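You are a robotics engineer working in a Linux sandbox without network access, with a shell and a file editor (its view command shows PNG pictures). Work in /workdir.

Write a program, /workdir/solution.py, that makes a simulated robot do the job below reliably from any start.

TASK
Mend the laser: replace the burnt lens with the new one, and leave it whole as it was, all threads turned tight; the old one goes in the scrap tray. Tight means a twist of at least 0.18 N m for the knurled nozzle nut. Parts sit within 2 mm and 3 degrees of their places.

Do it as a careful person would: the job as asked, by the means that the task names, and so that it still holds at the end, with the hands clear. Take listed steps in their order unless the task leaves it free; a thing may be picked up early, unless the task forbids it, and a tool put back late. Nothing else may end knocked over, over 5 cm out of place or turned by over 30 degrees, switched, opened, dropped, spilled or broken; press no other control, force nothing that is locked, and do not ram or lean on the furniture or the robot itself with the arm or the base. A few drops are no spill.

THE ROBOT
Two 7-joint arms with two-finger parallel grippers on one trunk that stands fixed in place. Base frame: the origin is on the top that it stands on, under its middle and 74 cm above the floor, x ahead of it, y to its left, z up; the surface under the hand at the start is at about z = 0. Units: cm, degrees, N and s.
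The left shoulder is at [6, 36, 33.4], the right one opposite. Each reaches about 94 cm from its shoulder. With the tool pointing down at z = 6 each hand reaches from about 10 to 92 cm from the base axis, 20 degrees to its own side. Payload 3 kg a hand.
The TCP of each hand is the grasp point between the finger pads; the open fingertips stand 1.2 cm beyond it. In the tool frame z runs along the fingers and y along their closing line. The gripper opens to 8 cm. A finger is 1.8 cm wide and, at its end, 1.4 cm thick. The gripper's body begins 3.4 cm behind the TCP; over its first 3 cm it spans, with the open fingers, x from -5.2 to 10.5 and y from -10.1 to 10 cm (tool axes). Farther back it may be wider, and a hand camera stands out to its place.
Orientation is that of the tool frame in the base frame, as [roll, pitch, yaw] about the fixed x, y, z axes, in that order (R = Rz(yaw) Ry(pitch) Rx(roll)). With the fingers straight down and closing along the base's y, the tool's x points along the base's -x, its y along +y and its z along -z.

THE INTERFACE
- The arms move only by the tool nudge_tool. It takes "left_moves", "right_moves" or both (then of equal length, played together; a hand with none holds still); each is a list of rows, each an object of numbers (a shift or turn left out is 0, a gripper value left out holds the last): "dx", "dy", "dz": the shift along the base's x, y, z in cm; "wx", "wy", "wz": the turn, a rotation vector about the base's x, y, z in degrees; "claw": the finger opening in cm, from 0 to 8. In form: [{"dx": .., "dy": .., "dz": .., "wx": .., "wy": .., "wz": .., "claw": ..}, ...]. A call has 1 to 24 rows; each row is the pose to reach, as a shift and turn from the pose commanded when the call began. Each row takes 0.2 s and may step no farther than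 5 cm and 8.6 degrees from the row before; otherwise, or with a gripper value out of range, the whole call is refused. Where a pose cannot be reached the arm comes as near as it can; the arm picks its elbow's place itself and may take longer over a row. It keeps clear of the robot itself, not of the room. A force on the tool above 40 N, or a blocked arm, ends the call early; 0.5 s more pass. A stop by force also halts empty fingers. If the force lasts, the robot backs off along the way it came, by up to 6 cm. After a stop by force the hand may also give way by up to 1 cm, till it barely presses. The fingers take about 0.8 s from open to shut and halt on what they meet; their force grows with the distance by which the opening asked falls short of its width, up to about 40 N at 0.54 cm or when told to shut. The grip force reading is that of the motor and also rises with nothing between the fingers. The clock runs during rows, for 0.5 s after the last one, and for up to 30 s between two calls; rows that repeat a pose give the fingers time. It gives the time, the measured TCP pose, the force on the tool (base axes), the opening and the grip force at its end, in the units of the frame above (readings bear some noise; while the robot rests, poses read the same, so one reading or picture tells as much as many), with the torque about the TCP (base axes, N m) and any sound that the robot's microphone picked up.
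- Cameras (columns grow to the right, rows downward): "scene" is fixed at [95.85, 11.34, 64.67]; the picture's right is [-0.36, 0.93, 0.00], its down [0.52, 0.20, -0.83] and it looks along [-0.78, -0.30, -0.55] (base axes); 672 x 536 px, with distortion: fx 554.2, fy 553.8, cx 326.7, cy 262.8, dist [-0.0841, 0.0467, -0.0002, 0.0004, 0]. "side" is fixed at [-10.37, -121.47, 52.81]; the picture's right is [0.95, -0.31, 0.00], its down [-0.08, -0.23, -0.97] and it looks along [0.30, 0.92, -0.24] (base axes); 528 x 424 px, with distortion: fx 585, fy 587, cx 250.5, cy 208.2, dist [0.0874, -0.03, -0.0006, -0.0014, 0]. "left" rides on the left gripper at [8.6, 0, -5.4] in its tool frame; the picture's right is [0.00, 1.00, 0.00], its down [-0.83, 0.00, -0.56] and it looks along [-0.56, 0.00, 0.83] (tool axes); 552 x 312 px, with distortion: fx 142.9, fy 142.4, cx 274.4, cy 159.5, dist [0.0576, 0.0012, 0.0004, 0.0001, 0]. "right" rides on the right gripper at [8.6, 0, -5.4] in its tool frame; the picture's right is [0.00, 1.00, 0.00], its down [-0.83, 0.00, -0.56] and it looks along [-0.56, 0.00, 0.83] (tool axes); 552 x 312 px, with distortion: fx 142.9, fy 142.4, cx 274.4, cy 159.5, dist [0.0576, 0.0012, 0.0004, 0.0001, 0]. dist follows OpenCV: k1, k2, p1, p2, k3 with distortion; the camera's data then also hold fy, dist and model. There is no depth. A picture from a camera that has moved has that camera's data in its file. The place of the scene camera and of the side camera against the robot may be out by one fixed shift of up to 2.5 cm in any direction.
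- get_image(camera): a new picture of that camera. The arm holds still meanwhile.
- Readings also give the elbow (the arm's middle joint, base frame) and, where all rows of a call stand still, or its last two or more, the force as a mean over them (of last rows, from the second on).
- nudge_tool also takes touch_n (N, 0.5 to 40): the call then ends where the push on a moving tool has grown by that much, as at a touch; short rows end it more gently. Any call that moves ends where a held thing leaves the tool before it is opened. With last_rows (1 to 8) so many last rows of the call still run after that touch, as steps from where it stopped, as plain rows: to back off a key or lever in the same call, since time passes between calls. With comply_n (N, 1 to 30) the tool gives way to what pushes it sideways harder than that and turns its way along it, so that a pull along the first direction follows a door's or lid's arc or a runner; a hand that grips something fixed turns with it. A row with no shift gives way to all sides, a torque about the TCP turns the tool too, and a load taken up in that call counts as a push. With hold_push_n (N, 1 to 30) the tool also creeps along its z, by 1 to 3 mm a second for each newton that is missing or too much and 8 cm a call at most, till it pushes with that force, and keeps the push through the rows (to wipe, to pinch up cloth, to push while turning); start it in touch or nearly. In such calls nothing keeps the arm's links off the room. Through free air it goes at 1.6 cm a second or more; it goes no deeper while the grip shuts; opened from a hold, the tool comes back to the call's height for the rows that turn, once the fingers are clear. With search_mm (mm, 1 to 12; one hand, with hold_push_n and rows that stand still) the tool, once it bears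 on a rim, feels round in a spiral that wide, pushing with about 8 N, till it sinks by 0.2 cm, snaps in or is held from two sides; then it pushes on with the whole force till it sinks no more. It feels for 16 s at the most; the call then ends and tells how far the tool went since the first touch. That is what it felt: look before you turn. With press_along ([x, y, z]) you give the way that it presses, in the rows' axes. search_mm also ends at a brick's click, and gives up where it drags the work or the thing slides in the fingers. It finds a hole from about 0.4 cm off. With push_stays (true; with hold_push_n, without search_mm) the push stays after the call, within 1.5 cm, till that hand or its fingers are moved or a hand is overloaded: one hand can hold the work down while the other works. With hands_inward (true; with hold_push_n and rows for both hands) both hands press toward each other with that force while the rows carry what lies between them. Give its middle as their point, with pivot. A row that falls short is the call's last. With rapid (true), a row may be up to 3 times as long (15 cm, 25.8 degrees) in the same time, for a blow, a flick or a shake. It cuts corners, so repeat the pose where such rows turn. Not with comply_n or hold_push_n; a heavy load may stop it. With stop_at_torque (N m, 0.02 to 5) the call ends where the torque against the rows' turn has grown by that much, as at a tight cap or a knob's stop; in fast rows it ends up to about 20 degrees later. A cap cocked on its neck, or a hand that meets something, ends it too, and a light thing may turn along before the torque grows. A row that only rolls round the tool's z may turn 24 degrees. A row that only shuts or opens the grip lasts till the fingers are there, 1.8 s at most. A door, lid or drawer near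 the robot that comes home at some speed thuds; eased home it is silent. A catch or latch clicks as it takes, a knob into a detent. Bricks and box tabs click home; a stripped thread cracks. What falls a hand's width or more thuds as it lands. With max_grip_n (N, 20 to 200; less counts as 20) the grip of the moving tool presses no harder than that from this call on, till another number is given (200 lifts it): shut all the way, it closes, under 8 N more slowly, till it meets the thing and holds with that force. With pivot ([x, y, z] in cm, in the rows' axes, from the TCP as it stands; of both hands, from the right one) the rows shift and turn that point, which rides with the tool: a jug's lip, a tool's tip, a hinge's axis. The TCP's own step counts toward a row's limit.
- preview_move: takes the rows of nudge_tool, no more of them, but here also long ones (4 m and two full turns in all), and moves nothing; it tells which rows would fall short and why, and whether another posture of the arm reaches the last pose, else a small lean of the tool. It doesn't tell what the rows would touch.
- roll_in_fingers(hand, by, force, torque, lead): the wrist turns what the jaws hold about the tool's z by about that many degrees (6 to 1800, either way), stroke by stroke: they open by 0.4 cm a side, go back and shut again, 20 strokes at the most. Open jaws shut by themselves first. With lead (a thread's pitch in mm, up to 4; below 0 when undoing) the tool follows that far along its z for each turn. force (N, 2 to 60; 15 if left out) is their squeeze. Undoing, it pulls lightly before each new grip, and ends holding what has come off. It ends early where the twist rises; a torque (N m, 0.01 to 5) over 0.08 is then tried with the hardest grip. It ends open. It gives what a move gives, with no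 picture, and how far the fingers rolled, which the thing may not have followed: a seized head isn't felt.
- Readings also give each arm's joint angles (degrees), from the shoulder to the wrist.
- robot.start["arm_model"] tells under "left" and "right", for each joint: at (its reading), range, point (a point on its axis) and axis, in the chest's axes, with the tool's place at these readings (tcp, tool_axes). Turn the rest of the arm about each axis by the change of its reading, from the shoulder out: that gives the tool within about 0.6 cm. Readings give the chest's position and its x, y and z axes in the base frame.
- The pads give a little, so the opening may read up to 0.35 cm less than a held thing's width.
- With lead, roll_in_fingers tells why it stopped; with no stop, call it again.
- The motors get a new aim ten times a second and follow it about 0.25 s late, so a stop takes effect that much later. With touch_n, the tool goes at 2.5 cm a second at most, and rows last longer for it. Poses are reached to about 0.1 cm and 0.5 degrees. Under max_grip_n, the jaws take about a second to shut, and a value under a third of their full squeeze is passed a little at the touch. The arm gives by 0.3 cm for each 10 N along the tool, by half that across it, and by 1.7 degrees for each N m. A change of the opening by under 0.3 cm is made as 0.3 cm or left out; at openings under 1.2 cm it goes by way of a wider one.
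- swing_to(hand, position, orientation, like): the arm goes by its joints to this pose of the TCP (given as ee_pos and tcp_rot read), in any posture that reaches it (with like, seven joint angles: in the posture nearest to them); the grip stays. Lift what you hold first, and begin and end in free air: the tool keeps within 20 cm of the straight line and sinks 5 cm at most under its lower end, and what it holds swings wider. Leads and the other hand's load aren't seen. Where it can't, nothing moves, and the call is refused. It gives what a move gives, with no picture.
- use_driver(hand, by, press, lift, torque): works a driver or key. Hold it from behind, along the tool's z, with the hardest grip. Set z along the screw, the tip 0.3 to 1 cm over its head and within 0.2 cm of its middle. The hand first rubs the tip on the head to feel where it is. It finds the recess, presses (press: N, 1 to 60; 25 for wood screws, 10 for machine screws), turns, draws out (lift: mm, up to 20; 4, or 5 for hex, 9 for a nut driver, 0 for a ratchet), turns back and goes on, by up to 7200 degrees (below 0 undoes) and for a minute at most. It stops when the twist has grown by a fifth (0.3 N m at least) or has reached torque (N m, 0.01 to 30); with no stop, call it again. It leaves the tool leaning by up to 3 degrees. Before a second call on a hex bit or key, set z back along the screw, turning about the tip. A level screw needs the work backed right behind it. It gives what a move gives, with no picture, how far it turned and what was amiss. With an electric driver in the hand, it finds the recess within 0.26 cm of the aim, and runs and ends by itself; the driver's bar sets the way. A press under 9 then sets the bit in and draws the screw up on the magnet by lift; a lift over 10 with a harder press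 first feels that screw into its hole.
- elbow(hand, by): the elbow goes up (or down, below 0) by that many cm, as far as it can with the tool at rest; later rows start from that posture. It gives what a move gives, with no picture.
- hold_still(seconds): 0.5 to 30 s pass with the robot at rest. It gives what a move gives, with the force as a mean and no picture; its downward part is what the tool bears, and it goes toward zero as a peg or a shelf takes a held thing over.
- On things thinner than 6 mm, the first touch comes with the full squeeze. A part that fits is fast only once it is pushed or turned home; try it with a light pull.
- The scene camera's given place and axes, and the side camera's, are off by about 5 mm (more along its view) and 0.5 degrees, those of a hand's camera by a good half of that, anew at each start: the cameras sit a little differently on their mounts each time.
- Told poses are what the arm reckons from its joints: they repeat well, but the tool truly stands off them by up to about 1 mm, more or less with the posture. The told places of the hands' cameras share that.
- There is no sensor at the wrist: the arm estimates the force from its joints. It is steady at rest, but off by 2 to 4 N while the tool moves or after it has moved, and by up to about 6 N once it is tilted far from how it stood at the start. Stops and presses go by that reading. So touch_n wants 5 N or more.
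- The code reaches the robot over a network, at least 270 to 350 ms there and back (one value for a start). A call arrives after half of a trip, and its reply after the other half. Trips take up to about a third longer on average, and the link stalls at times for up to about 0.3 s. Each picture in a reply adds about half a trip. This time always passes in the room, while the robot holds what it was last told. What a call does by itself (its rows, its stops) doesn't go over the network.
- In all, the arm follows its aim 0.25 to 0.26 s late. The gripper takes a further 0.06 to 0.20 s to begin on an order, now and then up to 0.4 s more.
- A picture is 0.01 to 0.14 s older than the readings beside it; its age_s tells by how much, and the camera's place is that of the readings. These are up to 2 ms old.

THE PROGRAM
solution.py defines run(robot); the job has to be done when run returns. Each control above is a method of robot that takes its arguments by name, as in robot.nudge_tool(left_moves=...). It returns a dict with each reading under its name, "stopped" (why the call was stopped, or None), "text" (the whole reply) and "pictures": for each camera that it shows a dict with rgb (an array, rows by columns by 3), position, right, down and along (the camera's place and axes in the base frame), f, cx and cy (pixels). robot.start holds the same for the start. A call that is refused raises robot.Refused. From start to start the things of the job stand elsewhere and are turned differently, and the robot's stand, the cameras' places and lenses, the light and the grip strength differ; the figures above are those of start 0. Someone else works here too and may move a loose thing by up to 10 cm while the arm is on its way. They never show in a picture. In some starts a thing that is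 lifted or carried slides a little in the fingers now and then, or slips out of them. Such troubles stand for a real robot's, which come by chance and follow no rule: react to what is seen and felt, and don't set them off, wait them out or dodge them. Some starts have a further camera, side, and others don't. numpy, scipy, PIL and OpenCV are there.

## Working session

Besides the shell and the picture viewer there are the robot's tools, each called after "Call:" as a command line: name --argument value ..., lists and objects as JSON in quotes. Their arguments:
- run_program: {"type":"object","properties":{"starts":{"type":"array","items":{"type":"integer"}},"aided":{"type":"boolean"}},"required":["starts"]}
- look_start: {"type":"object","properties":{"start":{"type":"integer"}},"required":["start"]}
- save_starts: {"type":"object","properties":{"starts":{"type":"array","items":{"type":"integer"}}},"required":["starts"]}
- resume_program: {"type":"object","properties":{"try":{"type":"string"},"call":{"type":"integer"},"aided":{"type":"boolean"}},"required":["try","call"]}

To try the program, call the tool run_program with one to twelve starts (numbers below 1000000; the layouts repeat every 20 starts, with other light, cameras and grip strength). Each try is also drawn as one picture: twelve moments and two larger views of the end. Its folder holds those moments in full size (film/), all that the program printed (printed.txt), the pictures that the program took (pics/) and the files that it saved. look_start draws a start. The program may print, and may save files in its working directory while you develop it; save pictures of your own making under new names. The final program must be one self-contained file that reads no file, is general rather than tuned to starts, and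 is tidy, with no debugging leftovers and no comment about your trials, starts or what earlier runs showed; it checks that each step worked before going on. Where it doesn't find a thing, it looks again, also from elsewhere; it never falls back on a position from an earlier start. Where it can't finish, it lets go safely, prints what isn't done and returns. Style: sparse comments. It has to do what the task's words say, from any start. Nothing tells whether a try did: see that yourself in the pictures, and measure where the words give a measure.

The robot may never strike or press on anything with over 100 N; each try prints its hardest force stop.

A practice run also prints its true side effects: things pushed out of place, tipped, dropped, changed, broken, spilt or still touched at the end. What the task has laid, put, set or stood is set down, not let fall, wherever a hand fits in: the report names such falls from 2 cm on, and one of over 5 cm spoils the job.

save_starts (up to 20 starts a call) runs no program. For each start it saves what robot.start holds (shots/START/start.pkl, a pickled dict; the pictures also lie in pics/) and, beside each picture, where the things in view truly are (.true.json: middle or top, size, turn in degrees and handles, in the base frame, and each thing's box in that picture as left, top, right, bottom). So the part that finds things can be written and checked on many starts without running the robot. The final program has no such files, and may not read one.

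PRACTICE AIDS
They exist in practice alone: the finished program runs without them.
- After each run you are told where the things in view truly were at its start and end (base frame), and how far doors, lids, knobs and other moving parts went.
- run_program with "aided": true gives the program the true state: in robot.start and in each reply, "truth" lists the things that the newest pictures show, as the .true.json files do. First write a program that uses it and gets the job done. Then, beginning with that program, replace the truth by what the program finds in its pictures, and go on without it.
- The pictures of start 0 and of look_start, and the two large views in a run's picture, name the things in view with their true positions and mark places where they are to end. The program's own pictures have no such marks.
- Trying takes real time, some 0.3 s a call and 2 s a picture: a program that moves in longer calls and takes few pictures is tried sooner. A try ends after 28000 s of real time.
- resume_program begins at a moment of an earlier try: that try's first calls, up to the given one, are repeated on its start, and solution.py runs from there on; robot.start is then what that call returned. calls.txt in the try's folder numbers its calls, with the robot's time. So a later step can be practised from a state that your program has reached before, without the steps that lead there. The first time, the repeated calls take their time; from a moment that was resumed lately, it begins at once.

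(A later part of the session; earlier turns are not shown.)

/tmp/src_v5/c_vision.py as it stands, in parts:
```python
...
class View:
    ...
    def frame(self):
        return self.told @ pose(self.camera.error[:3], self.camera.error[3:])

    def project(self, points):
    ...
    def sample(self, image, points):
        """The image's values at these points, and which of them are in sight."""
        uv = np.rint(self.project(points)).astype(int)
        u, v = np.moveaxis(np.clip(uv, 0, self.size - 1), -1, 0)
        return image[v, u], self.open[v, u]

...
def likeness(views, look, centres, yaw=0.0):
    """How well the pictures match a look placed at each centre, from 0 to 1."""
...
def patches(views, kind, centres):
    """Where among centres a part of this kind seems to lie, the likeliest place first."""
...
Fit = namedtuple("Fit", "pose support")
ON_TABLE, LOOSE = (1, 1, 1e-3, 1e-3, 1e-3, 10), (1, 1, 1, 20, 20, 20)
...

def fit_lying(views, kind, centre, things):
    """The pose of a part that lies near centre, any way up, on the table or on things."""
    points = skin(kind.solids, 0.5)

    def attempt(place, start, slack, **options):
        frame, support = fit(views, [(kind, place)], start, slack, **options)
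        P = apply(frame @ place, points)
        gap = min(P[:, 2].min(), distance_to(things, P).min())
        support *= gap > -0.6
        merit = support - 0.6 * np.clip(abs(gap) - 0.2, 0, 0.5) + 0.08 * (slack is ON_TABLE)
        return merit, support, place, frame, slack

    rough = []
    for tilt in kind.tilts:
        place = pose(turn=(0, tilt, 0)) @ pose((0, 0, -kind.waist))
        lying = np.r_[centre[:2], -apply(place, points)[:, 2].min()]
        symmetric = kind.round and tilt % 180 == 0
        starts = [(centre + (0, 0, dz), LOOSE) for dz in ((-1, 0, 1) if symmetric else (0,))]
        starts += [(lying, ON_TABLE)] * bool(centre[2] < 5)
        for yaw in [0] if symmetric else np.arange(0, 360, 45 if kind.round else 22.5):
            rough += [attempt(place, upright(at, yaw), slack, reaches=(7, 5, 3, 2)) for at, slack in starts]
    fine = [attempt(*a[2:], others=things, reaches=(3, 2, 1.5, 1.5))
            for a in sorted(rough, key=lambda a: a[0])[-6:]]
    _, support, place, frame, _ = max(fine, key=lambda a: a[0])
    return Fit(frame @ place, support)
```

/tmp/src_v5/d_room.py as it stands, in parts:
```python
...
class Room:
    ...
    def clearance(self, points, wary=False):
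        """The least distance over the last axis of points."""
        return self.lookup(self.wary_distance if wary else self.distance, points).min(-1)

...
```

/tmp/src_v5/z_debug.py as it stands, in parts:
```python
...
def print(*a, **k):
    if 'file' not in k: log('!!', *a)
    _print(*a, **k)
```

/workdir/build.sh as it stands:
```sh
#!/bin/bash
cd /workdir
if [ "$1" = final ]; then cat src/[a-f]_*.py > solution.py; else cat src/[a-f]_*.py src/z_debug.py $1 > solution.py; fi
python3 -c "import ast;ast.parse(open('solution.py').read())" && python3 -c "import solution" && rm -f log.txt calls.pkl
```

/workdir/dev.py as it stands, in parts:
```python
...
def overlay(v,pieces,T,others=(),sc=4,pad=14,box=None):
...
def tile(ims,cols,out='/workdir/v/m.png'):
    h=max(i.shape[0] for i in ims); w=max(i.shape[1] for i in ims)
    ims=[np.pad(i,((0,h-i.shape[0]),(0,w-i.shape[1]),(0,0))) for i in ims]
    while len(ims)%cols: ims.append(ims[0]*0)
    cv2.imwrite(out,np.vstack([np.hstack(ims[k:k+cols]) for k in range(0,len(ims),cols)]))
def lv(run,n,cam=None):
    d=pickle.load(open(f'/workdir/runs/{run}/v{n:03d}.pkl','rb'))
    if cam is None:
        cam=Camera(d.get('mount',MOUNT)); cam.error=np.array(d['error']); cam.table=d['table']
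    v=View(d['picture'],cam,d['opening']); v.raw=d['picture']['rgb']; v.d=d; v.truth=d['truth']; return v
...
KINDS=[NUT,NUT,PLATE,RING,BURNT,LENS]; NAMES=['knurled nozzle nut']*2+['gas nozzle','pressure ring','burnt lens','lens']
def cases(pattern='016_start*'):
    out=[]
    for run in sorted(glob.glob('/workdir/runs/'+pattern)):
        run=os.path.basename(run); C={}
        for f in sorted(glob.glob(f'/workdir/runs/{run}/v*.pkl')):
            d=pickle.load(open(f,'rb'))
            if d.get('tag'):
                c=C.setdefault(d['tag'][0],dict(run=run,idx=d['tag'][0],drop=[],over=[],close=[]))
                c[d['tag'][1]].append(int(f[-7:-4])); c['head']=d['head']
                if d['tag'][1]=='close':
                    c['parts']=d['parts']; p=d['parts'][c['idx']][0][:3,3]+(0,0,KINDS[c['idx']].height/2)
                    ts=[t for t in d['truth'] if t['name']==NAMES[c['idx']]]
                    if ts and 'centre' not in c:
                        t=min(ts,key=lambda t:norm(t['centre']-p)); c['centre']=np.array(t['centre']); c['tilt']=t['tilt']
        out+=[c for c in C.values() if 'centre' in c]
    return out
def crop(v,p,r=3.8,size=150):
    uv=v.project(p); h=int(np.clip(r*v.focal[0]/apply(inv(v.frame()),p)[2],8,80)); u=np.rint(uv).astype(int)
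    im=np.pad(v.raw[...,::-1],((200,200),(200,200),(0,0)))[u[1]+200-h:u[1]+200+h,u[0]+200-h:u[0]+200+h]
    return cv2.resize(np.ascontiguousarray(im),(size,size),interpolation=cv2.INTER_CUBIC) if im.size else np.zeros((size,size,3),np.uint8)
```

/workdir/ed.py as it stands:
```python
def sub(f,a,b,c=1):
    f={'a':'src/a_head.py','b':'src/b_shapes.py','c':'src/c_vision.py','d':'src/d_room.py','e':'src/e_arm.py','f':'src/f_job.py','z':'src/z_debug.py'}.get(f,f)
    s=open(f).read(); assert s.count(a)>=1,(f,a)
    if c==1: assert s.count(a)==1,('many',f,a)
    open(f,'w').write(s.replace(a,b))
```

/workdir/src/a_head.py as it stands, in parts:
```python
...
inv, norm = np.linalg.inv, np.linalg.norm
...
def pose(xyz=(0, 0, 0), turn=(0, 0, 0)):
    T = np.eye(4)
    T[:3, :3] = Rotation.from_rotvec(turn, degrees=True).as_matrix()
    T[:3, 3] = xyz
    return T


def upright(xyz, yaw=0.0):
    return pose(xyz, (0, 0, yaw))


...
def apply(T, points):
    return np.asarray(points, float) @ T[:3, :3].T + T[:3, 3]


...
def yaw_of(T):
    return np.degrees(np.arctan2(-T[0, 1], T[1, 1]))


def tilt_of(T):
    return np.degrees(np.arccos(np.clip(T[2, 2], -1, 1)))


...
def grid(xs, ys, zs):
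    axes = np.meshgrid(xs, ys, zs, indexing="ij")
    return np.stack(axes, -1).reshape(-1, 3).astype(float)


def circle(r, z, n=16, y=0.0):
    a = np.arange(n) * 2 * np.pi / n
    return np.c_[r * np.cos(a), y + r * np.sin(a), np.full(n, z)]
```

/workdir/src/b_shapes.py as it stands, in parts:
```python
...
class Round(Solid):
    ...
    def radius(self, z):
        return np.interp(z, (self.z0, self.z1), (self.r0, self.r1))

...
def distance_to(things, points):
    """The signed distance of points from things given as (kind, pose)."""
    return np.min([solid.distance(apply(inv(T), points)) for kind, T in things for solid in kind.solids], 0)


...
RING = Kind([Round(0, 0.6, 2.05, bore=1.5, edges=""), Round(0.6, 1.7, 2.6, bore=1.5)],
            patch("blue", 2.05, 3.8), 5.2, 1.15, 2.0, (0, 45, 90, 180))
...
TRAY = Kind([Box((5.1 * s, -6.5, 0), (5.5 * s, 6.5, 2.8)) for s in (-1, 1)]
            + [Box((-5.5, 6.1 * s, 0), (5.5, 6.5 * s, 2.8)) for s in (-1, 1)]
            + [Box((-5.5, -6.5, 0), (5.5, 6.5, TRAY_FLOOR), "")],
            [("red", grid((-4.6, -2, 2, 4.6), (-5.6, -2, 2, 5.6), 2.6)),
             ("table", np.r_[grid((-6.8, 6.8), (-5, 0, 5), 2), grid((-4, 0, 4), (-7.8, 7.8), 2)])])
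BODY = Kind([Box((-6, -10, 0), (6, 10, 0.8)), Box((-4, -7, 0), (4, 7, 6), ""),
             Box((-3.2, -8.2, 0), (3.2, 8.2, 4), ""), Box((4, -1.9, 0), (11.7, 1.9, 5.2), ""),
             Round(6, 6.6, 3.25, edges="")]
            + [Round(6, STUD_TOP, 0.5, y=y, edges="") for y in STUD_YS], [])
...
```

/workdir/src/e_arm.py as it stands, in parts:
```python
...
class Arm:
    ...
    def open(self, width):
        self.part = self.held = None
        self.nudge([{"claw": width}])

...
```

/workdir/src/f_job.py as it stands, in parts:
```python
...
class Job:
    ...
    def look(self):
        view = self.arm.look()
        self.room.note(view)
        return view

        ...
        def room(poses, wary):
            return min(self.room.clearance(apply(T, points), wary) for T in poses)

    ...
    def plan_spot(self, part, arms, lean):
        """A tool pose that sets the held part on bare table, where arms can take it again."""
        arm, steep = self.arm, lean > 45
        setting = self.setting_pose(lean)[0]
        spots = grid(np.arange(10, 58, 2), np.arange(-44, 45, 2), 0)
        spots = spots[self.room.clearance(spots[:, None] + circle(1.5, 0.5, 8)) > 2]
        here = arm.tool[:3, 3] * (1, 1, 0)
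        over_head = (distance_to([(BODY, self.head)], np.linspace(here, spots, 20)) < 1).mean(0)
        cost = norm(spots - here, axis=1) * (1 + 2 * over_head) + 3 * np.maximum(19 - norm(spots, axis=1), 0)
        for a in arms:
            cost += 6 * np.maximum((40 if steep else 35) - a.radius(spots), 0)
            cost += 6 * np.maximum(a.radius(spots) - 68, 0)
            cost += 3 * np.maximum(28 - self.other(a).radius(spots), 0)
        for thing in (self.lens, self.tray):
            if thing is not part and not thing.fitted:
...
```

```bash
cd /workdir && cat > /tmp/q1.py <<'E'
import sys; sys.path.insert(0,'/workdir')
exec(open('/workdir/dev.py').read())
run='033_start207'
sets=[(6,7,8),(11,12,13),(14,15,16),(17,18,19),(24,25,26),(27,28,29),(30,31,32),(35,36,37),(38,39,40),(43,44,45),(46,47,48)]
for s in sets:
    vs=[lv(run,s[0])]; vs+=[lv(run,n,vs[0].camera) for n in s[1:]]
    d=vs[-1].d
    t=[t for v in vs for t in v.truth if t['name']=='pressure ring'][0]; c=np.array(t['centre'])
    things=[(BODY,d['head'])]+[(k,p[0]) for k,p in zip(KINDS+[TRAY],d['parts']) if p[0] is not None and k is not RING]
    t0=time.time()
    f=fit_lying(vs,RING,np.r_[c[:2],1.15],things)
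    print(s,d['side'],c,'->',apply(f.pose,(0,0,.85)),'tilt %.0f yaw %.0f sup %.2f'%(tilt_of(f.pose),yaw_of(f.pose),f.support),'%.1fs'%(time.time()-t0), [np.round(norm(v.frame()[:3,3]-c)) for v in vs])
E
python3 /tmp/q1.py
```

```text
(6, 7, 8) left [18.  23.5  2.5] -> [18.051 24.044  2.6  ] tilt 90 yaw -83 sup 0.57 1.4s [np.float64(20.0), np.float64(17.0), np.float64(27.0)]
(11, 12, 13) left [18.  23.5  2.5] -> [18.044 24.052  2.6  ] tilt 90 yaw -84 sup 0.50 1.4s [np.float64(20.0), np.float64(17.0), np.float64(27.0)]
(14, 15, 16) left [18.  23.5  2.5] -> [18.095 23.533  2.6  ] tilt 90 yaw 90 sup 0.37 1.4s [np.float64(18.0), np.float64(17.0), np.float64(26.0)]
(17, 18, 19) left [18.  23.5  2.5] -> [17.979 24.074  2.6  ] tilt 90 yaw -77 sup 0.64 1.3s [np.float64(22.0), np.float64(16.0), np.float64(27.0)]
(24, 25, 26) left [18.  23.5  2.5] -> [18.063 23.54   2.6  ] tilt 90 yaw -79 sup 0.38 1.5s [np.float64(18.0), np.float64(17.0), np.float64(27.0)]
(27, 28, 29) left [18.  23.5  2.5] -> [17.972 24.065  2.6  ] tilt 90 yaw -77 sup 0.61 1.6s [np.float64(22.0), np.float64(16.0), np.float64(27.0)]
(30, 31, 32) left [42.5 35.8  2.5] -> [42.564 35.933  2.6  ] tilt 90 yaw 160 sup 0.65 1.5s [np.float64(15.0), np.float64(15.0), np.float64(14.0)]
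(35, 36, 37) left [42.5 35.8  2.5] -> [42.563 35.967  2.6  ] tilt 90 yaw 160 sup 0.69 1.5s [np.float64(14.0), np.float64(15.0), np.float64(13.0)]
(38, 39, 40) left [42.5 35.8  2.5] -> [42.574 35.94   2.6  ] tilt 90 yaw 160 sup 0.64 1.4s [np.float64(16.0), np.float64(14.0), np.float64(13.0)]
(43, 44, 45) left [42.5 35.8  2.5] -> [42.593 36.009  2.6  ] tilt 90 yaw 162 sup 0.54 1.4s [np.float64(15.0), np.float64(13.0), np.float64(14.0)]
(46, 47, 48) left [42.5 35.8  2.5] -> [42.788 35.899  2.6  ] tilt 90 yaw 168 sup 0.42 1.5s [np.float64(14.0), np.float64(13.0), np.float64(16.0)]
```

```bash
cd /workdir && cat > /tmp/q2.py <<'E'
import sys; sys.path.insert(0,'/workdir')
exec(open('/workdir/dev.py').read())
run='033_start207'
ims=[]
for s in [(17,18,19),(30,31,32),(46,47,48)]:
    vs=[lv(run,s[0])]; vs+=[lv(run,n,vs[0].camera) for n in s[1:]]
    d=vs[-1].d
    t=[t for v in vs for t in v.truth if t['name']=='pressure ring'][0]; c=np.array(t['centre']); print(t)
    things=[(BODY,d['head'])]+[(k,p[0]) for k,p in zip(KINDS+[TRAY],d['parts']) if p[0] is not None and k is not RING]
    f=fit_lying(vs,RING,np.r_[c[:2],1.15],things)
    for v in vs:
        uv=np.rint(v.project(c)).astype(int); b=(max(uv[0]-36,0),max(uv[1]-36,0),uv[0]+36,uv[1]+36)
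        ims.append(overlay(v,[(RING,np.eye(4))],f.pose,things,sc=5,box=b))
tile(ims,3)
E
python3 /tmp/q2.py
```

```text
{'name': 'pressure ring', 'centre': [18.0, 23.5, 2.5], 'size': [5.2, 5.2, 1.7], 'yaw': -170.0, 'tilt': 90, 'foot_top_z': [-1.2, 6.2]}Traceback (most recent call last):
  File "/tmp/q2.py", line 13, in <module>
    ims.append(overlay(v,[(RING,np.eye(4))],f.pose,things,sc=5,box=b))
               ~~~~~~~^^^^^^^^^^^^^^^^^^^^^^^^^^^^^^^^^^^^^^^^^^^^^^^
  File "<string>", line 13, in overlay
    return umr_minimum(a, axis, None, out, keepdims, initial, where)
ValueError: zero-size array to reduction operation minimum which has no identity
```

View /workdir/v/m.png

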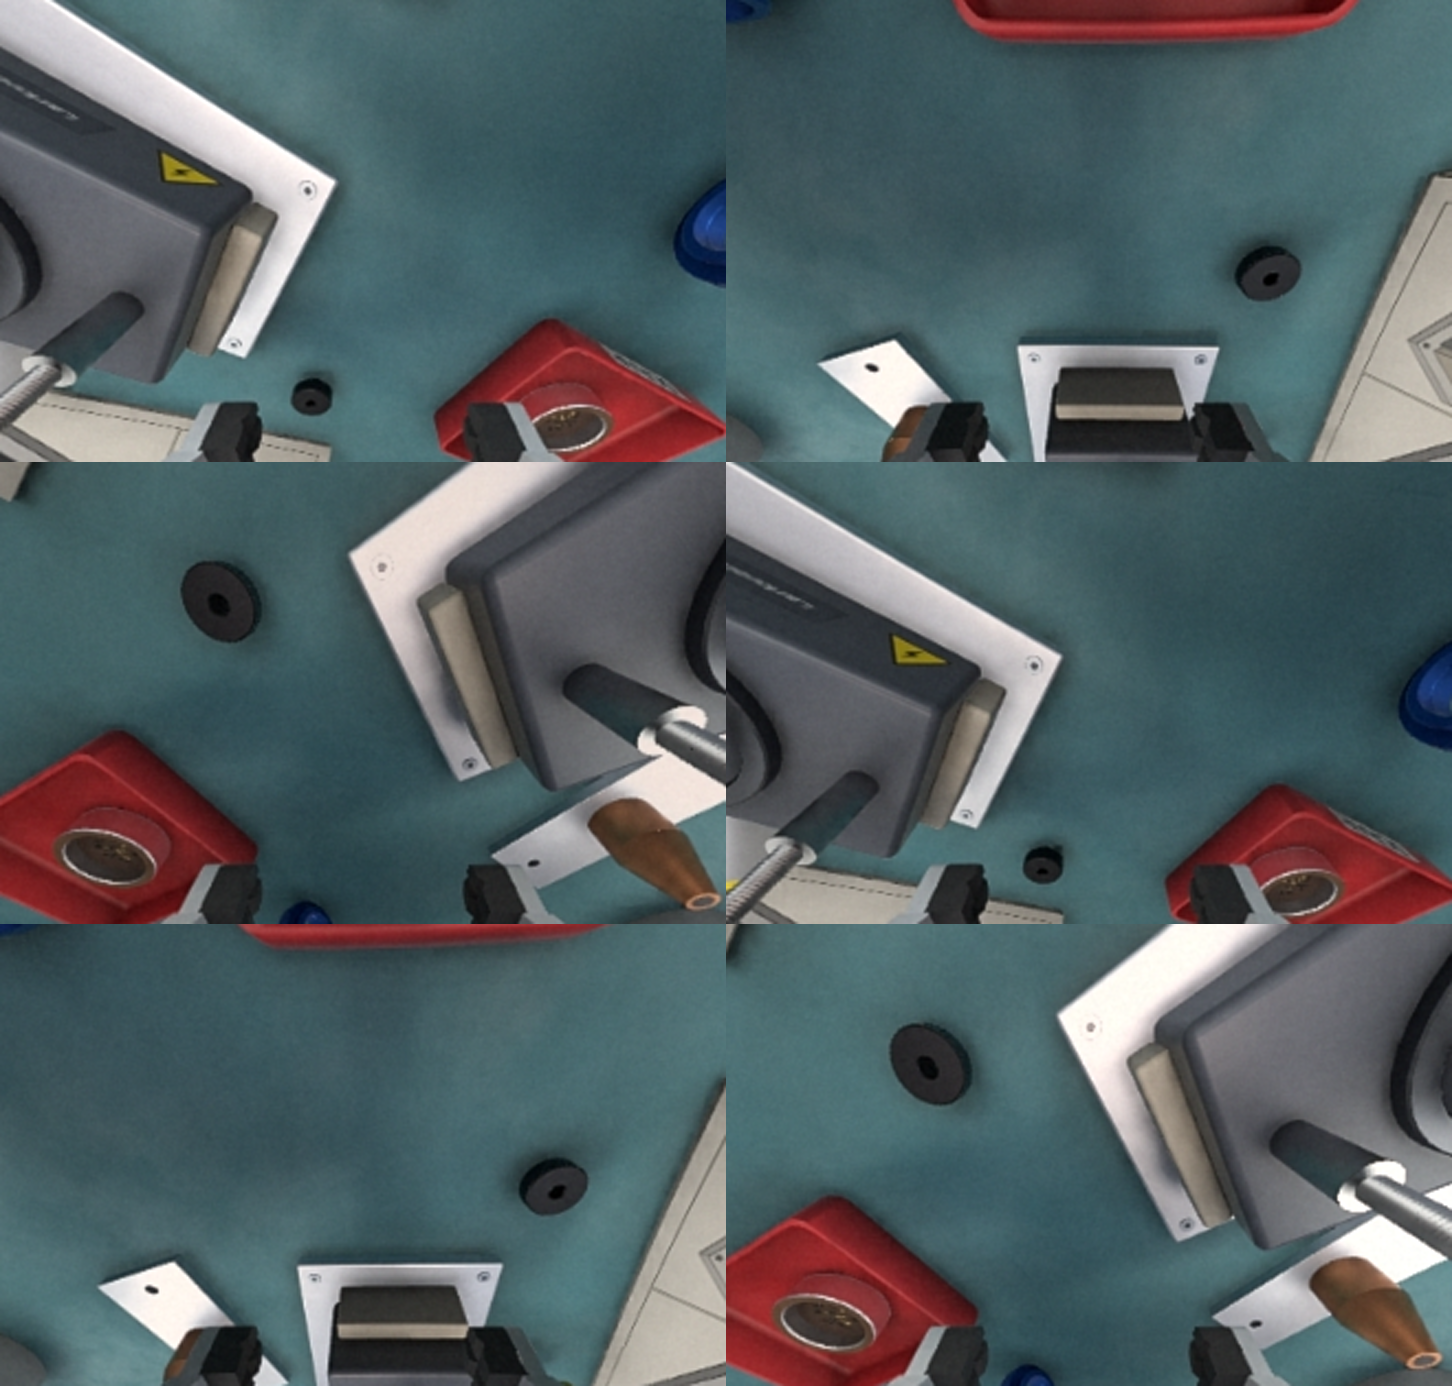

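```bash
cd /workdir && sed -i 's/for s in \[(17,18,19),(30,31,32),(46,47,48)\]/for s in [(30,31,32),(43,44,45),(46,47,48)]/' /tmp/q2.py && python3 /tmp/q2.py
```

```text
{'name': 'pressure ring', 'centre': [42.5, 35.8, 2.5], 'size': [5.2, 5.2, 1.7], 'yaw': -110.0, 'tilt': 90, 'foot_top_z': [-1.2, 6.2]}
{'name': 'pressure ring', 'centre': [42.5, 35.8, 2.5], 'size': [5.2, 5.2, 1.7], 'yaw': -110.0, 'tilt': 90, 'foot_top_z': [-1.2, 6.2]}
{'name': 'pressure ring', 'centre': [42.5, 35.8, 2.5], 'size': [5.2, 5.2, 1.7], 'yaw': -110.0, 'tilt': 90, 'foot_top_z': [-1.2, 6.2]}
```

View /workdir/v/m.png

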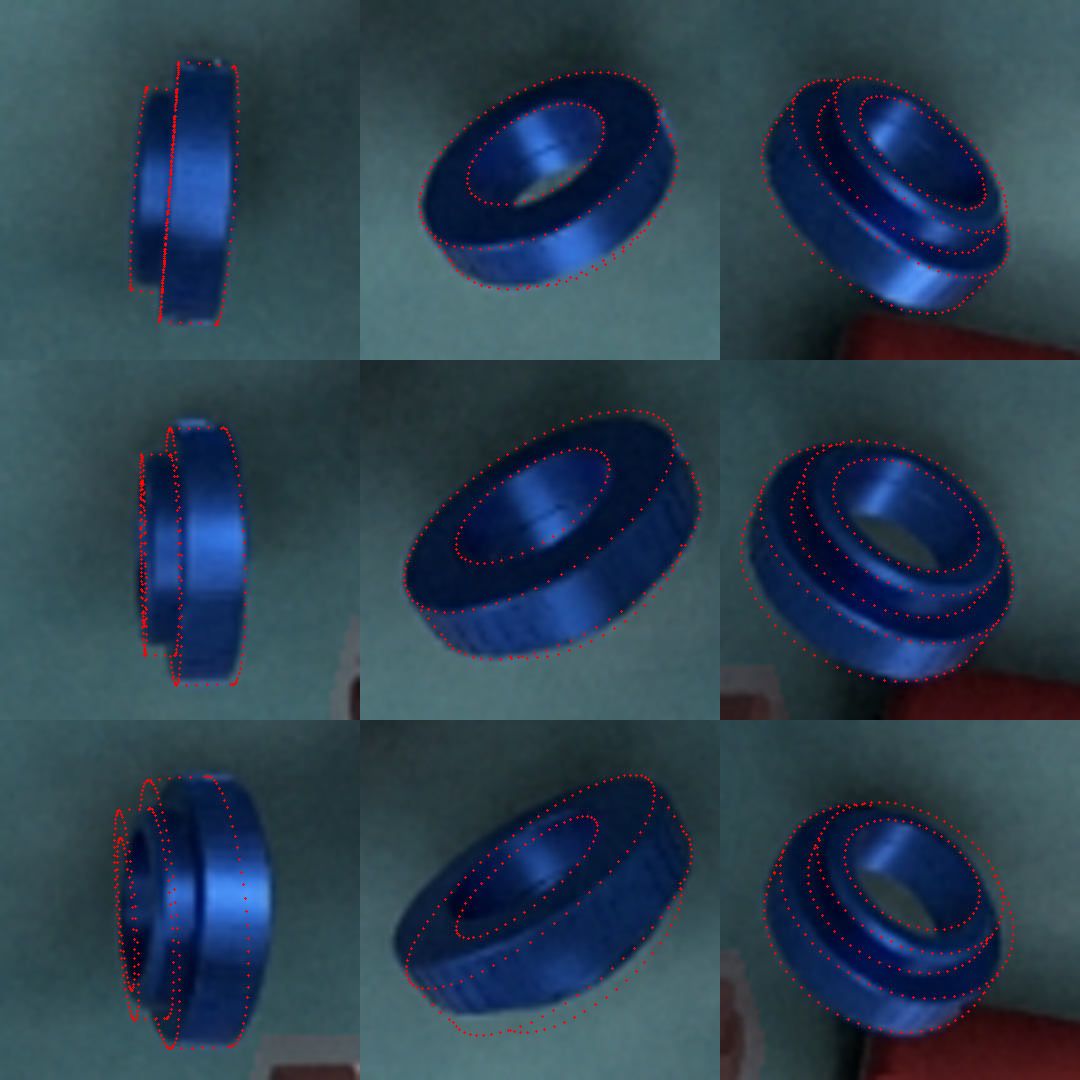

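```bash
cd /workdir && cp -r src /tmp/src_v6 && python3 - <<'E'
exec(open('ed.py').read())
s=open('src/c_vision.py').read()
i=s.index('    rough = []\n')
s=s[:i]+'''    def guesses(at):
        for tilt in kind.tilts:
            place = pose(turn=(0, tilt, 0)) @ pose((0, 0, -kind.waist))
            lying = np.r_[at[:2], -apply(place, points)[:, 2].min()]
            symmetric = kind.round and tilt % 180 == 0
            starts = [(at + (0, 0, dz), LOOSE) for dz in ((-1, 0, 1) if symmetric else (0,))]
            starts += [(lying, ON_TABLE)] * bool(at[2] < 5)
            for yaw in [0] if symmetric else np.arange(0, 360, 45 if kind.round else 22.5):
                yield from ((place, upright(xyz, yaw), slack) for xyz, slack in starts)

    def best_of(starts):
        rough = sorted((attempt(*start, reaches=(7, 5, 3, 2)) for start in starts), key=lambda a: a[0])
        return max((attempt(*a[2:], others=things, reaches=(3, 2, 1.5, 1.5)) for a in rough[-6:]),
                   key=lambda a: a[0])

    best = best_of(guesses(centre))
    for shift in circle(1.2, 0, 5):
        if best[1] < 0.72:
            best = max(best, best_of(guesses(centre + shift)), key=lambda a: a[0])
    _, support, place, frame, _ = best
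    return Fit(frame @ place, support)

'''
open('src/c_vision.py','w').write(s)
E
cat > /tmp/q1.py <<'E'
import sys; sys.path.insert(0,'/workdir')
exec(open('/workdir/dev.py').read())
from multiprocessing import Pool
run='033_start207'
sets=[((6,7,8),(17.33,24.83),(13.75,26.25)),((11,12,13),(17.5,24.5),(13.83,27.67)),((14,15,16),(17.33,24.83),(19.38,21.38)),((17,18,19),(17.67,24.92),(15.88,29.38)),((24,25,26),(17.4,24.7),(13.29,26.21)),((27,28,29),(18.17,25)),((30,31,32),(43.5,35),(41.75,39.25)),((35,36,37),(43.38,35.25),(42.5,39.5)),((38,39,40),(41.25,36.5),(42.88,32.62)),((43,44,45),(41.29,36.14),(43,32.7)),((46,47,48),(42,36.33))]
def one(a):
    s=a[0]; out=[]
    vs=[lv(run,s[0])]; vs+=[lv(run,n,vs[0].camera) for n in s[1:]]
    d=vs[-1].d
    t=[t for v in vs for t in v.truth if t['name']=='pressure ring'][0]; c=np.array(t['centre'])
    things=[(BODY,d['head'])]+[(k,p[0]) for k,p in zip(KINDS+[TRAY],d['parts']) if p[0] is not None and k is not RING]
    for at in a[1:]:
        t0=time.time()
        f=fit_lying(vs,RING,np.r_[at,1.15],things)
        out.append(' '.join(map(str,(s,c,'->',apply(f.pose,(0,0,.85)),'tilt %.0f yaw %.0f sup %.2f'%(tilt_of(f.pose),yaw_of(f.pose),f.support),'%.1fs'%(time.time()-t0)))))
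    return out
with Pool(4) as p:
    for o in p.map(one,sets): print(*o,sep='\n')
E
nproc; OMP_NUM_THREADS=1 python3 /tmp/q1.py
```

```text
2
(6, 7, 8) [18.  23.5  2.5] -> [18.05  24.047  2.6  ] tilt 90 yaw -83 sup 0.57 19.4s
(6, 7, 8) [18.  23.5  2.5] -> [12.501 26.185  2.051] tilt 45 yaw 121 sup 0.40 18.2s
(11, 12, 13) [18.  23.5  2.5] -> [18.017 24.091  2.6  ] tilt 90 yaw -83 sup 0.51 19.4s
(11, 12, 13) [18.  23.5  2.5] -> [12.645 27.072  2.051] tilt 45 yaw 78 sup 0.59 17.4s
(14, 15, 16) [18.  23.5  2.5] -> [16.86  23.737  2.6  ] tilt 90 yaw 91 sup 0.37 19.4s
(14, 15, 16) [18.  23.5  2.5] -> [19.78  22.699  2.6  ] tilt 90 yaw -79 sup 0.29 20.1s
(17, 18, 19) [18.  23.5  2.5] -> [17.979 24.073  2.6  ] tilt 90 yaw -77 sup 0.64 17.0s
(17, 18, 19) [18.  23.5  2.5] -> [15.575 29.755  1.823] tilt 156 yaw -2 sup 0.43 17.2s
(24, 25, 26) [18.  23.5  2.5] -> [16.682 23.882  2.6  ] tilt 90 yaw -79 sup 0.50 19.0s
(24, 25, 26) [18.  23.5  2.5] -> [10.921 26.646  2.051] tilt 45 yaw -132 sup 0.54 16.9s
(27, 28, 29) [18.  23.5  2.5] -> [17.972 24.067  2.6  ] tilt 90 yaw -77 sup 0.62 16.9s
(30, 31, 32) [42.5 35.8  2.5] -> [42.562 35.937  2.6  ] tilt 90 yaw 160 sup 0.65 19.3s
(30, 31, 32) [42.5 35.8  2.5] -> [42.285 37.509  2.6  ] tilt 90 yaw 135 sup 0.23 18.7s
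(35, 36, 37) [42.5 35.8  2.5] -> [42.564 35.967  2.6  ] tilt 90 yaw 160 sup 0.69 19.8s
(35, 36, 37) [42.5 35.8  2.5] -> [43.385 38.309  2.6  ] tilt 90 yaw 162 sup 0.25 18.7s
(38, 39, 40) [42.5 35.8  2.5] -> [42.574 35.941  2.6  ] tilt 90 yaw 160 sup 0.65 19.1s
(38, 39, 40) [42.5 35.8  2.5] -> [41.915 33.52   2.051] tilt 45 yaw -34 sup 0.20 15.1s
(43, 44, 45) [42.5 35.8  2.5] -> [42.133 36.138  2.6  ] tilt 90 yaw -22 sup 0.42 16.1s
(43, 44, 45) [42.5 35.8  2.5] -> [42.888 33.667  2.6  ] tilt 90 yaw -12 sup 0.22 9.4s
(46, 47, 48) [42.5 35.8  2.5] -> [42.601 35.955  2.6  ] tilt 90 yaw 160 sup 0.62 13.9s
```

```bash
cd /workdir && cp /tmp/src_v6/c_vision.py src/c_vision.py && cat > /tmp/q3.py <<'E'
import sys; sys.path.insert(0,'/workdir')
exec(open('/workdir/dev.py').read())
run='033_start207'
sets=[((6,7,8),(17.33,24.83),(13.75,26.25)),((11,12,13),(17.5,24.5),(13.83,27.67)),((14,15,16),(17.33,24.83),(19.38,21.38)),((17,18,19),(17.67,24.92),(15.88,29.38)),((24,25,26),(17.4,24.7),(13.29,26.21)),((27,28,29),(18.17,25)),((30,31,32),(43.5,35),(41.75,39.25)),((35,36,37),(43.38,35.25),(42.5,39.5)),((38,39,40),(41.25,36.5),(42.88,32.62)),((43,44,45),(41.29,36.14),(43,32.7)),((46,47,48),(42,36.33))]
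def bulk(views,kind,centre):
    span=np.arange(-4,4.1,0.4)
    P=centre+grid(span,span,span); P=P[P[:,2]>0]
    s=likeness(views,[(kind.look[0][0],np.zeros((1,3)))],P)
    return P[s>s.max()-0.15].mean(0)
for a in sets:
    s=a[0]
    vs=[lv(run,s[0])]; vs+=[lv(run,n,vs[0].camera) for n in s[1:]]
    t=[t for v in vs for t in v.truth if t['name']=='pressure ring'][0]; c=np.array(t['centre'])
    print(s,c,[bulk(vs,RING,np.r_[at,1.15]) for at in a[1:]], [int(v.sample(v.open,c)[1]) for v in vs])
E
python3 /tmp/q3.py
```

```text
(6, 7, 8) [18.  23.5  2.5] [array([17.213, 25.241,  2.265]), array([14.804, 26.453,  1.708])] [1, 0, 1]
(11, 12, 13) [18.  23.5  2.5] [array([17.394, 25.196,  2.28 ]), array([14.794, 27.112,  1.581])] [1, 0, 1]
(14, 15, 16) [18.  23.5  2.5] [array([16.417, 24.728,  2.274]), array([17.771, 23.951,  2.662])] [1, 1, 1]
(17, 18, 19) [18.  23.5  2.5] [array([18.402, 25.176,  2.291]), array([17.816, 28.17 ,  1.612])] [1, 0, 0]
(24, 25, 26) [18.  23.5  2.5] [array([16.532, 24.362,  2.333]), array([13.729, 25.166,  1.719])] [1, 1, 1]
(27, 28, 29) [18.  23.5  2.5] [array([18.353, 25.313,  2.285])] [1, 0, 1]
(30, 31, 32) [42.5 35.8  2.5] [array([42.449, 36.005,  2.521]), array([42.609, 36.53 ,  2.506])] [1, 1, 1]
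(35, 36, 37) [42.5 35.8  2.5] [array([42.525, 36.014,  2.542]), array([42.744, 36.683,  2.5  ])] [1, 1, 1]
(38, 39, 40) [42.5 35.8  2.5] [array([42.522, 36.005,  2.534]), array([42.335, 35.369,  2.615])] [1, 1, 1]
(43, 44, 45) [42.5 35.8  2.5] [array([42.41 , 36.049,  2.582]), array([42.28 , 35.45 ,  2.661])] [1, 1, 1]
(46, 47, 48) [42.5 35.8  2.5] [array([42.387, 36.082,  2.69 ])] [1, 1, 1]
```

```bash
cd /workdir && python3 - <<'E'
exec(open('ed.py').read())
s=open('src/c_vision.py').read()
i=s.index('    rough = []\n')
s=s[:i]+'''    around = centre + grid(*[np.arange(-3, 3.1, 0.4)] * 3)
    around = around[around[:, 2] > 0]
    scores = likeness(views, [(kind.look[0][0], np.zeros((1, 3)))], around)
    bulk = around[scores > scores.max() - 0.15].mean(0)
    rough = []
    for tilt in kind.tilts:
        place = pose(turn=(0, tilt, 0)) @ pose((0, 0, -kind.waist))
        lying_z = -apply(place, points)[:, 2].min()
        symmetric = kind.round and tilt % 180 == 0
        starts = [(centre + (0, 0, dz), LOOSE) for dz in ((-1, 0, 1) if symmetric else (0,))]
        starts += [(np.r_[at[:2], lying_z], ON_TABLE) for at in (centre, bulk) if centre[2] < 5]
        for yaw in [0] if symmetric else np.arange(0, 360, 30 if kind.round else 22.5):
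            rough += [attempt(place, upright(at, yaw), slack, reaches=(7, 5, 3, 2)) for at, slack in starts]
    fine = [attempt(*a[2:], others=things, reaches=(3, 3, 2, 2, 1.5, 1.5))
            for a in sorted(rough, key=lambda a: a[0])[-8:]]
    _, support, place, frame, _ = max(fine, key=lambda a: a[0])
    return Fit(frame @ place, support)

'''
open('src/c_vision.py','w').write(s)
E
sed -i 's/Pool(4)/Pool(2)/' /tmp/q1.py; OMP_NUM_THREADS=1 python3 /tmp/q1.py; ls runs | sed 's/_start.*//' | uniq -c | tail -22; ls /tmp/*.py *.py
```

```text
(6, 7, 8) [18.  23.5  2.5] -> [17.472 24.028  2.6  ] tilt 90 yaw 93 sup 0.40 3.0s
(6, 7, 8) [18.  23.5  2.5] -> [14.41  26.669  2.051] tilt 45 yaw 86 sup 0.41 2.8s
(11, 12, 13) [18.  23.5  2.5] -> [18.039 24.067  2.6  ] tilt 90 yaw -84 sup 0.50 3.0s
(11, 12, 13) [18.  23.5  2.5] -> [14.305 26.996  2.051] tilt 45 yaw 90 sup 0.40 2.8s
(14, 15, 16) [18.  23.5  2.5] -> [16.879 23.96   2.6  ] tilt 90 yaw 99 sup 0.36 3.0s
(14, 15, 16) [18.  23.5  2.5] -> [18.116 23.542  2.6  ] tilt 90 yaw 99 sup 0.61 3.1s
(17, 18, 19) [18.  23.5  2.5] -> [18.278 25.     2.051] tilt 45 yaw -131 sup 0.49 2.7s
(17, 18, 19) [18.  23.5  2.5] -> [17.547 28.299  0.85 ] tilt 180 yaw 0 sup 0.26 2.7s
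(24, 25, 26) [18.  23.5  2.5] -> [16.799 23.952  2.6  ] tilt 90 yaw -82 sup 0.35 3.1s
(24, 25, 26) [18.  23.5  2.5] -> [13.587 25.645  2.6  ] tilt 90 yaw 72 sup 0.49 2.8s
(27, 28, 29) [18.  23.5  2.5] -> [18.257 25.015  2.051] tilt 45 yaw -129 sup 0.50 2.8s
(30, 31, 32) [42.5 35.8  2.5] -> [42.561 35.936  2.6  ] tilt 90 yaw 160 sup 0.66 3.2s
(30, 31, 32) [42.5 35.8  2.5] -> [42.939 36.967  2.6  ] tilt 90 yaw 159 sup 0.39 3.2s
(35, 36, 37) [42.5 35.8  2.5] -> [42.563 35.969  2.6  ] tilt 90 yaw 160 sup 0.69 3.2s
(35, 36, 37) [42.5 35.8  2.5] -> [42.961 37.084  2.6  ] tilt 90 yaw 161 sup 0.39 3.3s
(38, 39, 40) [42.5 35.8  2.5] -> [42.574 35.94   2.6  ] tilt 90 yaw 160 sup 0.65 3.3s
(38, 39, 40) [42.5 35.8  2.5] -> [42.142 34.85   2.6  ] tilt 90 yaw 158 sup 0.31 3.3s
(43, 44, 45) [42.5 35.8  2.5] -> [42.618 35.947  2.6  ] tilt 90 yaw 161 sup 0.67 3.2s
(43, 44, 45) [42.5 35.8  2.5] -> [42.28  34.899  2.6  ] tilt 90 yaw 160 sup 0.33 3.3s
(46, 47, 48) [42.5 35.8  2.5] -> [42.601 35.955  2.6  ] tilt 90 yaw 160 sup 0.63 3.2s
     12 012
      2 013
      2 014
      2 015
     10 016
      3 017
      1 018
      1 019
     12 020
      1 021
     12 022
      1 023
     12 024
      1 025
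     12 026
     10 027
      1 028
      1 029
      3 030
      8 031
     12 032
      1 033
/tmp/a1.py
/tmp/a2.py
/tmp/a3.py
/tmp/a4.py
/tmp/a5.py
/tmp/a6.py
/tmp/a7.py
/tmp/a8.py
/tmp/e.py
/tmp/e1.py
/tmp/e2.py
/tmp/e3.py
/tmp/e4.py
/tmp/h1.py
/tmp/j.py
/tmp/k1.py
/tmp/n1.py
/tmp/n2.py
/tmp/n3.py
/tmp/p1.py
/tmp/p2.py
/tmp/p3.py
/tmp/p4.py
/tmp/p5.py
/tmp/p6.py
/tmp/p7.py
/tmp/p8.py
/tmp/q1.py
/tmp/q2.py
/tmp/q3.py
/tmp/s.py
/tmp/s2.py
/tmp/t1.py
/tmp/v1.py
/tmp/w1.py
dev.py
e1.py
e2.py
e3.py
e4.py
e5.py
e6.py
e7.py
e8.py
ed.py
ik.py
lib0.py
mont.py
solution.py
t1.py
t2.py
tab.py
vis0.py
x1.py
x10.py
x11.py
x2.py
x3.py
x4.py
x5.py
x6.py
x7.py
x8.py
x9.py
```

```bash
cd /workdir && cat > /tmp/q4.py <<'E'
import sys; sys.path.insert(0,'/workdir')
exec(open('/workdir/dev.py').read())
from multiprocessing import Pool
new=fit_lying
s=open('/tmp/src_v6/c_vision.py').read(); exec(s[s.index('def fit_lying'):]); old=fit_lying
C=cases('016_start*')
def one(c):
    run=c['run']; kind=KINDS[c['idx']]
    vs=[lv(run,c['close'][0])]; vs+=[lv(run,n,vs[0].camera) for n in c['close'][1:3]]
    things=[(BODY,c['head'])]+[(k,p[0]) for i,(k,p) in enumerate(zip(KINDS+[TRAY],c['parts'])) if p[0] is not None and i!=c['idx']]
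    x=c['centre']
    centres=grid(x[0]+np.arange(-5,5,.5),x[1]+np.arange(-5,5,.5),kind.waist if x[2]<5 else np.arange(2,15))
    centres=centres[distance_to(things,centres)>0.2]
    out=f"{run} {NAMES[c['idx']][:8]:8s} {x} tilt {c['tilt']:3d}"
    for centre in islice(patches(vs,kind,centres),1):
        for f in (old,new):
            r=f(vs,kind,centre,things); out+=' | err %.2f tilt %3.0f sup %.2f'%(norm(apply(r.pose,(0,0,kind.height/2))-x),tilt_of(r.pose),r.support)
    return out
with Pool(2) as p:
    for o in p.map(one,C): print(o)
E
OMP_NUM_THREADS=1 python3 /tmp/q4.py 2>&1 | tail -70
```

```text
016_start1 knurled  [27.3  5.7  0.8] tilt 180 | err 0.13 tilt 180 sup 0.70 | err 0.13 tilt 180 sup 0.70
016_start1 gas nozz [13.3 -3.9  3.5] tilt  11 | err 0.13 tilt  11 sup 0.93 | err 0.13 tilt  11 sup 0.93
016_start1 pressure [ 42.1 -12.9   0.9] tilt   0 | err 0.13 tilt   0 sup 0.83 | err 0.13 tilt   0 sup 0.83
016_start1 burnt le [ 37.3 -13.5   1. ] tilt   0 | err 0.20 tilt   0 sup 0.74 | err 0.20 tilt   0 sup 0.75
016_start1 lens     [16.7 -8.   1.4] tilt 171 | err 0.28 tilt   4 sup 0.73 | err 0.28 tilt   4 sup 0.72
016_start10 knurled  [ 25.6 -13.9   0.8] tilt 180 | err 0.12 tilt 180 sup 0.73 | err 0.12 tilt 180 sup 0.73
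016_start10 knurled  [32.8  4.4 10.6] tilt   0 | err 0.13 tilt   2 sup 0.87 | err 0.13 tilt   2 sup 0.88
016_start14 gas nozz [10.2 -1.5  3. ] tilt   0 | err 0.10 tilt   0 sup 0.66 | err 0.10 tilt   0 sup 0.66
016_start14 pressure [23.4 -2.8  7.8] tilt  38 | err 0.11 tilt  39 sup 0.81 | err 0.11 tilt  38 sup 0.82
016_start14 burnt le [23.8 -6.4  7.6] tilt   0 | err 0.21 tilt   2 sup 0.84 | err 0.21 tilt   2 sup 0.84
016_start14 lens     [24.4 -6.2  9.5] tilt   0 | err 0.16 tilt   0 sup 0.91 | err 0.17 tilt   0 sup 0.91
016_start17 knurled  [128.3 -93.5 -72.7] tilt  90
016_start17 knurled  [23.4 19.8  1.3] tilt  90 | err 0.16 tilt  90 sup 0.74 | err 0.16 tilt  90 sup 0.74
016_start17 pressure [11.3  5.   0.9] tilt   0 | err 0.20 tilt   0 sup 0.89 | err 0.20 tilt   0 sup 0.89
016_start17 burnt le [28.2  3.8  8.6] tilt  90 | err 7.39 tilt  94 sup 0.38 | err 7.39 tilt  88 sup 0.43
016_start17 lens     [10.7  2.9  2. ] tilt  28 | err 0.12 tilt  29 sup 0.79 | err 0.12 tilt  29 sup 0.79
016_start2 knurled  [ 28.1 -11.8  10.6] tilt   0 | err 0.13 tilt   0 sup 0.92 | err 0.13 tilt   0 sup 0.92
016_start2 knurled  [44.4  0.   0.8] tilt   0 | err 0.13 tilt   0 sup 0.92 | err 0.13 tilt   0 sup 0.92
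016_start2 gas nozz [  8.1 -12.3   1.7] tilt 112 | err 0.08 tilt 112 sup 0.81 | err 0.08 tilt 112 sup 0.81
016_start2 pressure [ 39.6 -12.7   0.9] tilt   0 | err 0.15 tilt   0 sup 0.91 | err 0.15 tilt   0 sup 0.92
016_start2 burnt le [ 6.6 -5.   1. ] tilt 180 | err 0.15 tilt   0 sup 0.84 | err 0.15 tilt   0 sup 0.84
016_start5 knurled  [ 25.5 -18.3   1.1] tilt  44 | err 0.44 tilt  90 sup 0.00 | err 0.29 tilt  90 sup 0.00
016_start5 knurled  [43.   8.3  1.1] tilt  44 | err 0.13 tilt  44 sup 0.76 | err 0.13 tilt  44 sup 0.76
016_start5 pressure [28.  -0.7  8.8] tilt   0 | err 0.16 tilt   2 sup 0.90 | err 0.16 tilt   2 sup 0.89
016_start5 lens     [24.6  0.8  8.9] tilt   0 | err 0.14 tilt   1 sup 0.96 | err 0.14 tilt   1 sup 0.96
016_start6 knurled  [ 38.4 -17.7   1.3] tilt  90 | err 0.10 tilt  90 sup 0.59 | err 0.10 tilt  90 sup 0.60
016_start6 knurled  [47.4  4.3  0.8] tilt 180 | err 0.17 tilt 180 sup 0.56 | err 0.17 tilt 180 sup 0.58
016_start6 gas nozz [46.6 -5.5  2.7] tilt 140 | err 1.29 tilt 112 sup 0.21 | err 1.55 tilt 112 sup 0.25
016_start6 pressure [41.  -5.2  0.9] tilt 180 | err 0.22 tilt 180 sup 0.59 | err 0.22 tilt 180 sup 0.60
016_start6 burnt le [ 40.5 -25.5   1. ] tilt   0 | err 0.29 tilt   0 sup 0.72 | err 0.29 tilt   0 sup 0.71
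016_start6 lens     [ 31.  -12.1   7.6] tilt  14 | err 0.14 tilt  14 sup 0.80 | err 0.14 tilt  14 sup 0.81
016_start7 knurled  [ 45.6 -22.3   0.8] tilt 180 | err 0.16 tilt 180 sup 0.75 | err 0.16 tilt 180 sup 0.76
016_start7 knurled  [32.6  5.  10.6] tilt   0 | err 0.18 tilt   2 sup 0.85 | err 0.18 tilt   2 sup 0.86
016_start7 pressure [40.1 -8.2  0.9] tilt   0 | err 0.09 tilt   0 sup 0.83 | err 0.09 tilt   0 sup 0.83
016_start7 burnt le [22.3 -1.2  1.4] tilt 169 | err 0.24 tilt   7 sup 0.70 | err 0.33 tilt   7 sup 0.59
016_start7 lens     [22.6 -5.   2.3] tilt 144 | err 0.22 tilt  30 sup 0.60 | err 0.22 tilt  30 sup 0.61
016_start8 knurled  [28.9 -9.7  0.8] tilt 180 | err 0.08 tilt 180 sup 0.76 | err 0.08 tilt 180 sup 0.76
016_start8 pressure [ 43.2 -46.    0.9] tilt 180 | err 0.10 tilt 180 sup 0.84 | err 0.10 tilt 180 sup 0.84
016_start8 burnt le [21.9  0.4  1.5] tilt 168 | err 0.14 tilt   9 sup 0.76 | err 0.14 tilt   9 sup 0.76
016_start8 lens     [24.2  0.5  2.8] tilt 158 | err 0.70 tilt  30 sup 0.58 | err 0.70 tilt  30 sup 0.59
016_start9 knurled  [ 27.6 -23.9   0.8] tilt 180 | err 0.08 tilt 180 sup 0.76 | err 0.08 tilt 180 sup 0.76
```

```bash
cd /workdir && cat > /tmp/q5.py <<'E'
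import sys; sys.path.insert(0,'/workdir')
exec(open('/workdir/dev.py').read())
ims=[]
for c in cases('016_start*'):
    if c['idx']>=4 and (c['run'],c['idx']) in [('016_start1',5),('016_start1',4),('016_start2',4),('016_start14',5),('016_start17',5),('016_start7',5)]:
        print(c['run'],c['idx'],c['tilt'])
        for n in c['close'][:3]: ims.append(crop(lv(c['run'],n),c['centre'],3.6,240))
tile(ims,6)
E
python3 /tmp/q5.py
```

```text
016_start1 4 0
016_start1 5 171
016_start14 5 0
016_start17 5 28
016_start2 4 180
016_start7 5 144
```

View /workdir/v/m.png

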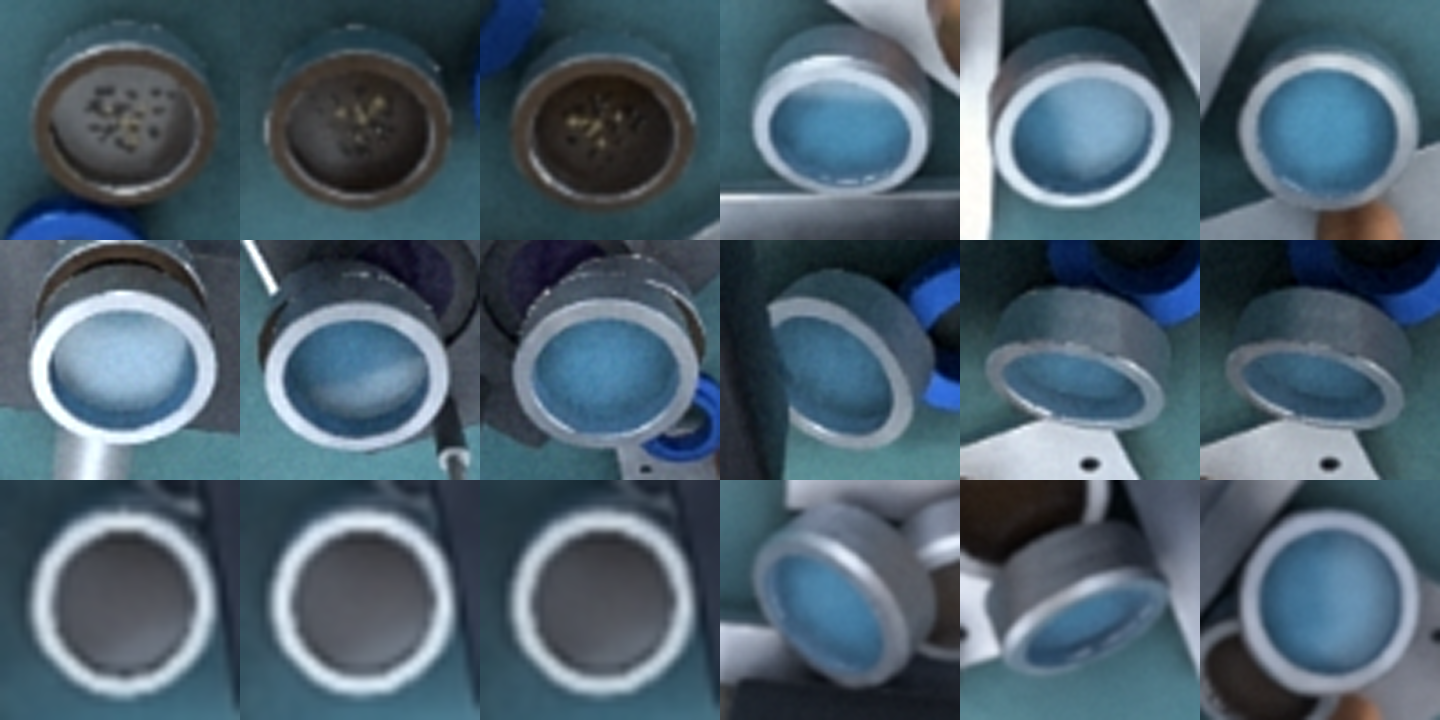

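```bash
cd /workdir && python3 - <<'E'
exec(open('ed.py').read())
sub('f','''        spots = spots[self.room.clearance(spots[:, None] + circle(1.5, 0.5, 8)) > 2]
''','''        free = self.room.clearance(spots[:, None] + circle(1.5, 0.5, 8)) > 2
        spots = spots[free & (arm.radius(spots) > 27)]
''')
E
cat x11.py; cat v/n.txt; ./build.sh x11.py
```

```text
def run(robot):
    import glob
    RUN, N = '/workdir/runs/032_start207', int(open('/workdir/v/n.txt').read())
    base = pickle.load(open('/workdir/shots/7/start.pkl', 'rb'))
    start = dict(robot.start); start['arm_model'] = base['arm_model']
    start['pictures'] = {s: robot.get_image(camera=s)['pictures'][s] for s in ('left', 'right')}
    class Proxy:
        def __getattr__(self, k): return start if k == 'start' else getattr(robot, k)
    job = Job(Proxy())
    for n in range(1, N + 1):
        d = pickle.load(open(f'{RUN}/v{n:03d}.pkl', 'rb')); arm = job.arms[d['side'] == 'right']
        arm.camera.mount, arm.camera.error, arm.camera.table = d['mount'], np.array(d['error']), d['table']
        job.room.note(View(d['picture'], arm.camera, d['opening']))
    for arm in job.arms:
        arm.bias = np.array(start['pictures'][arm.side]['position']) - apply(arm.tool, arm.camera.mount[:3, 3])
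    Arm.learn_bias = lambda self, eye: None
    job.head = d['head']; job.main = job.arm = job.arms[0]
    for p, (T, f) in zip(job.parts, d['parts']): p.pose, p.fitted = T, f
    job.hunt(job.ring)
    try: job.persist(job.refit, job.ring); print('ring fitted')
    except GiveUp as e: print('GiveUp', e)
    job.let_go()
30
```

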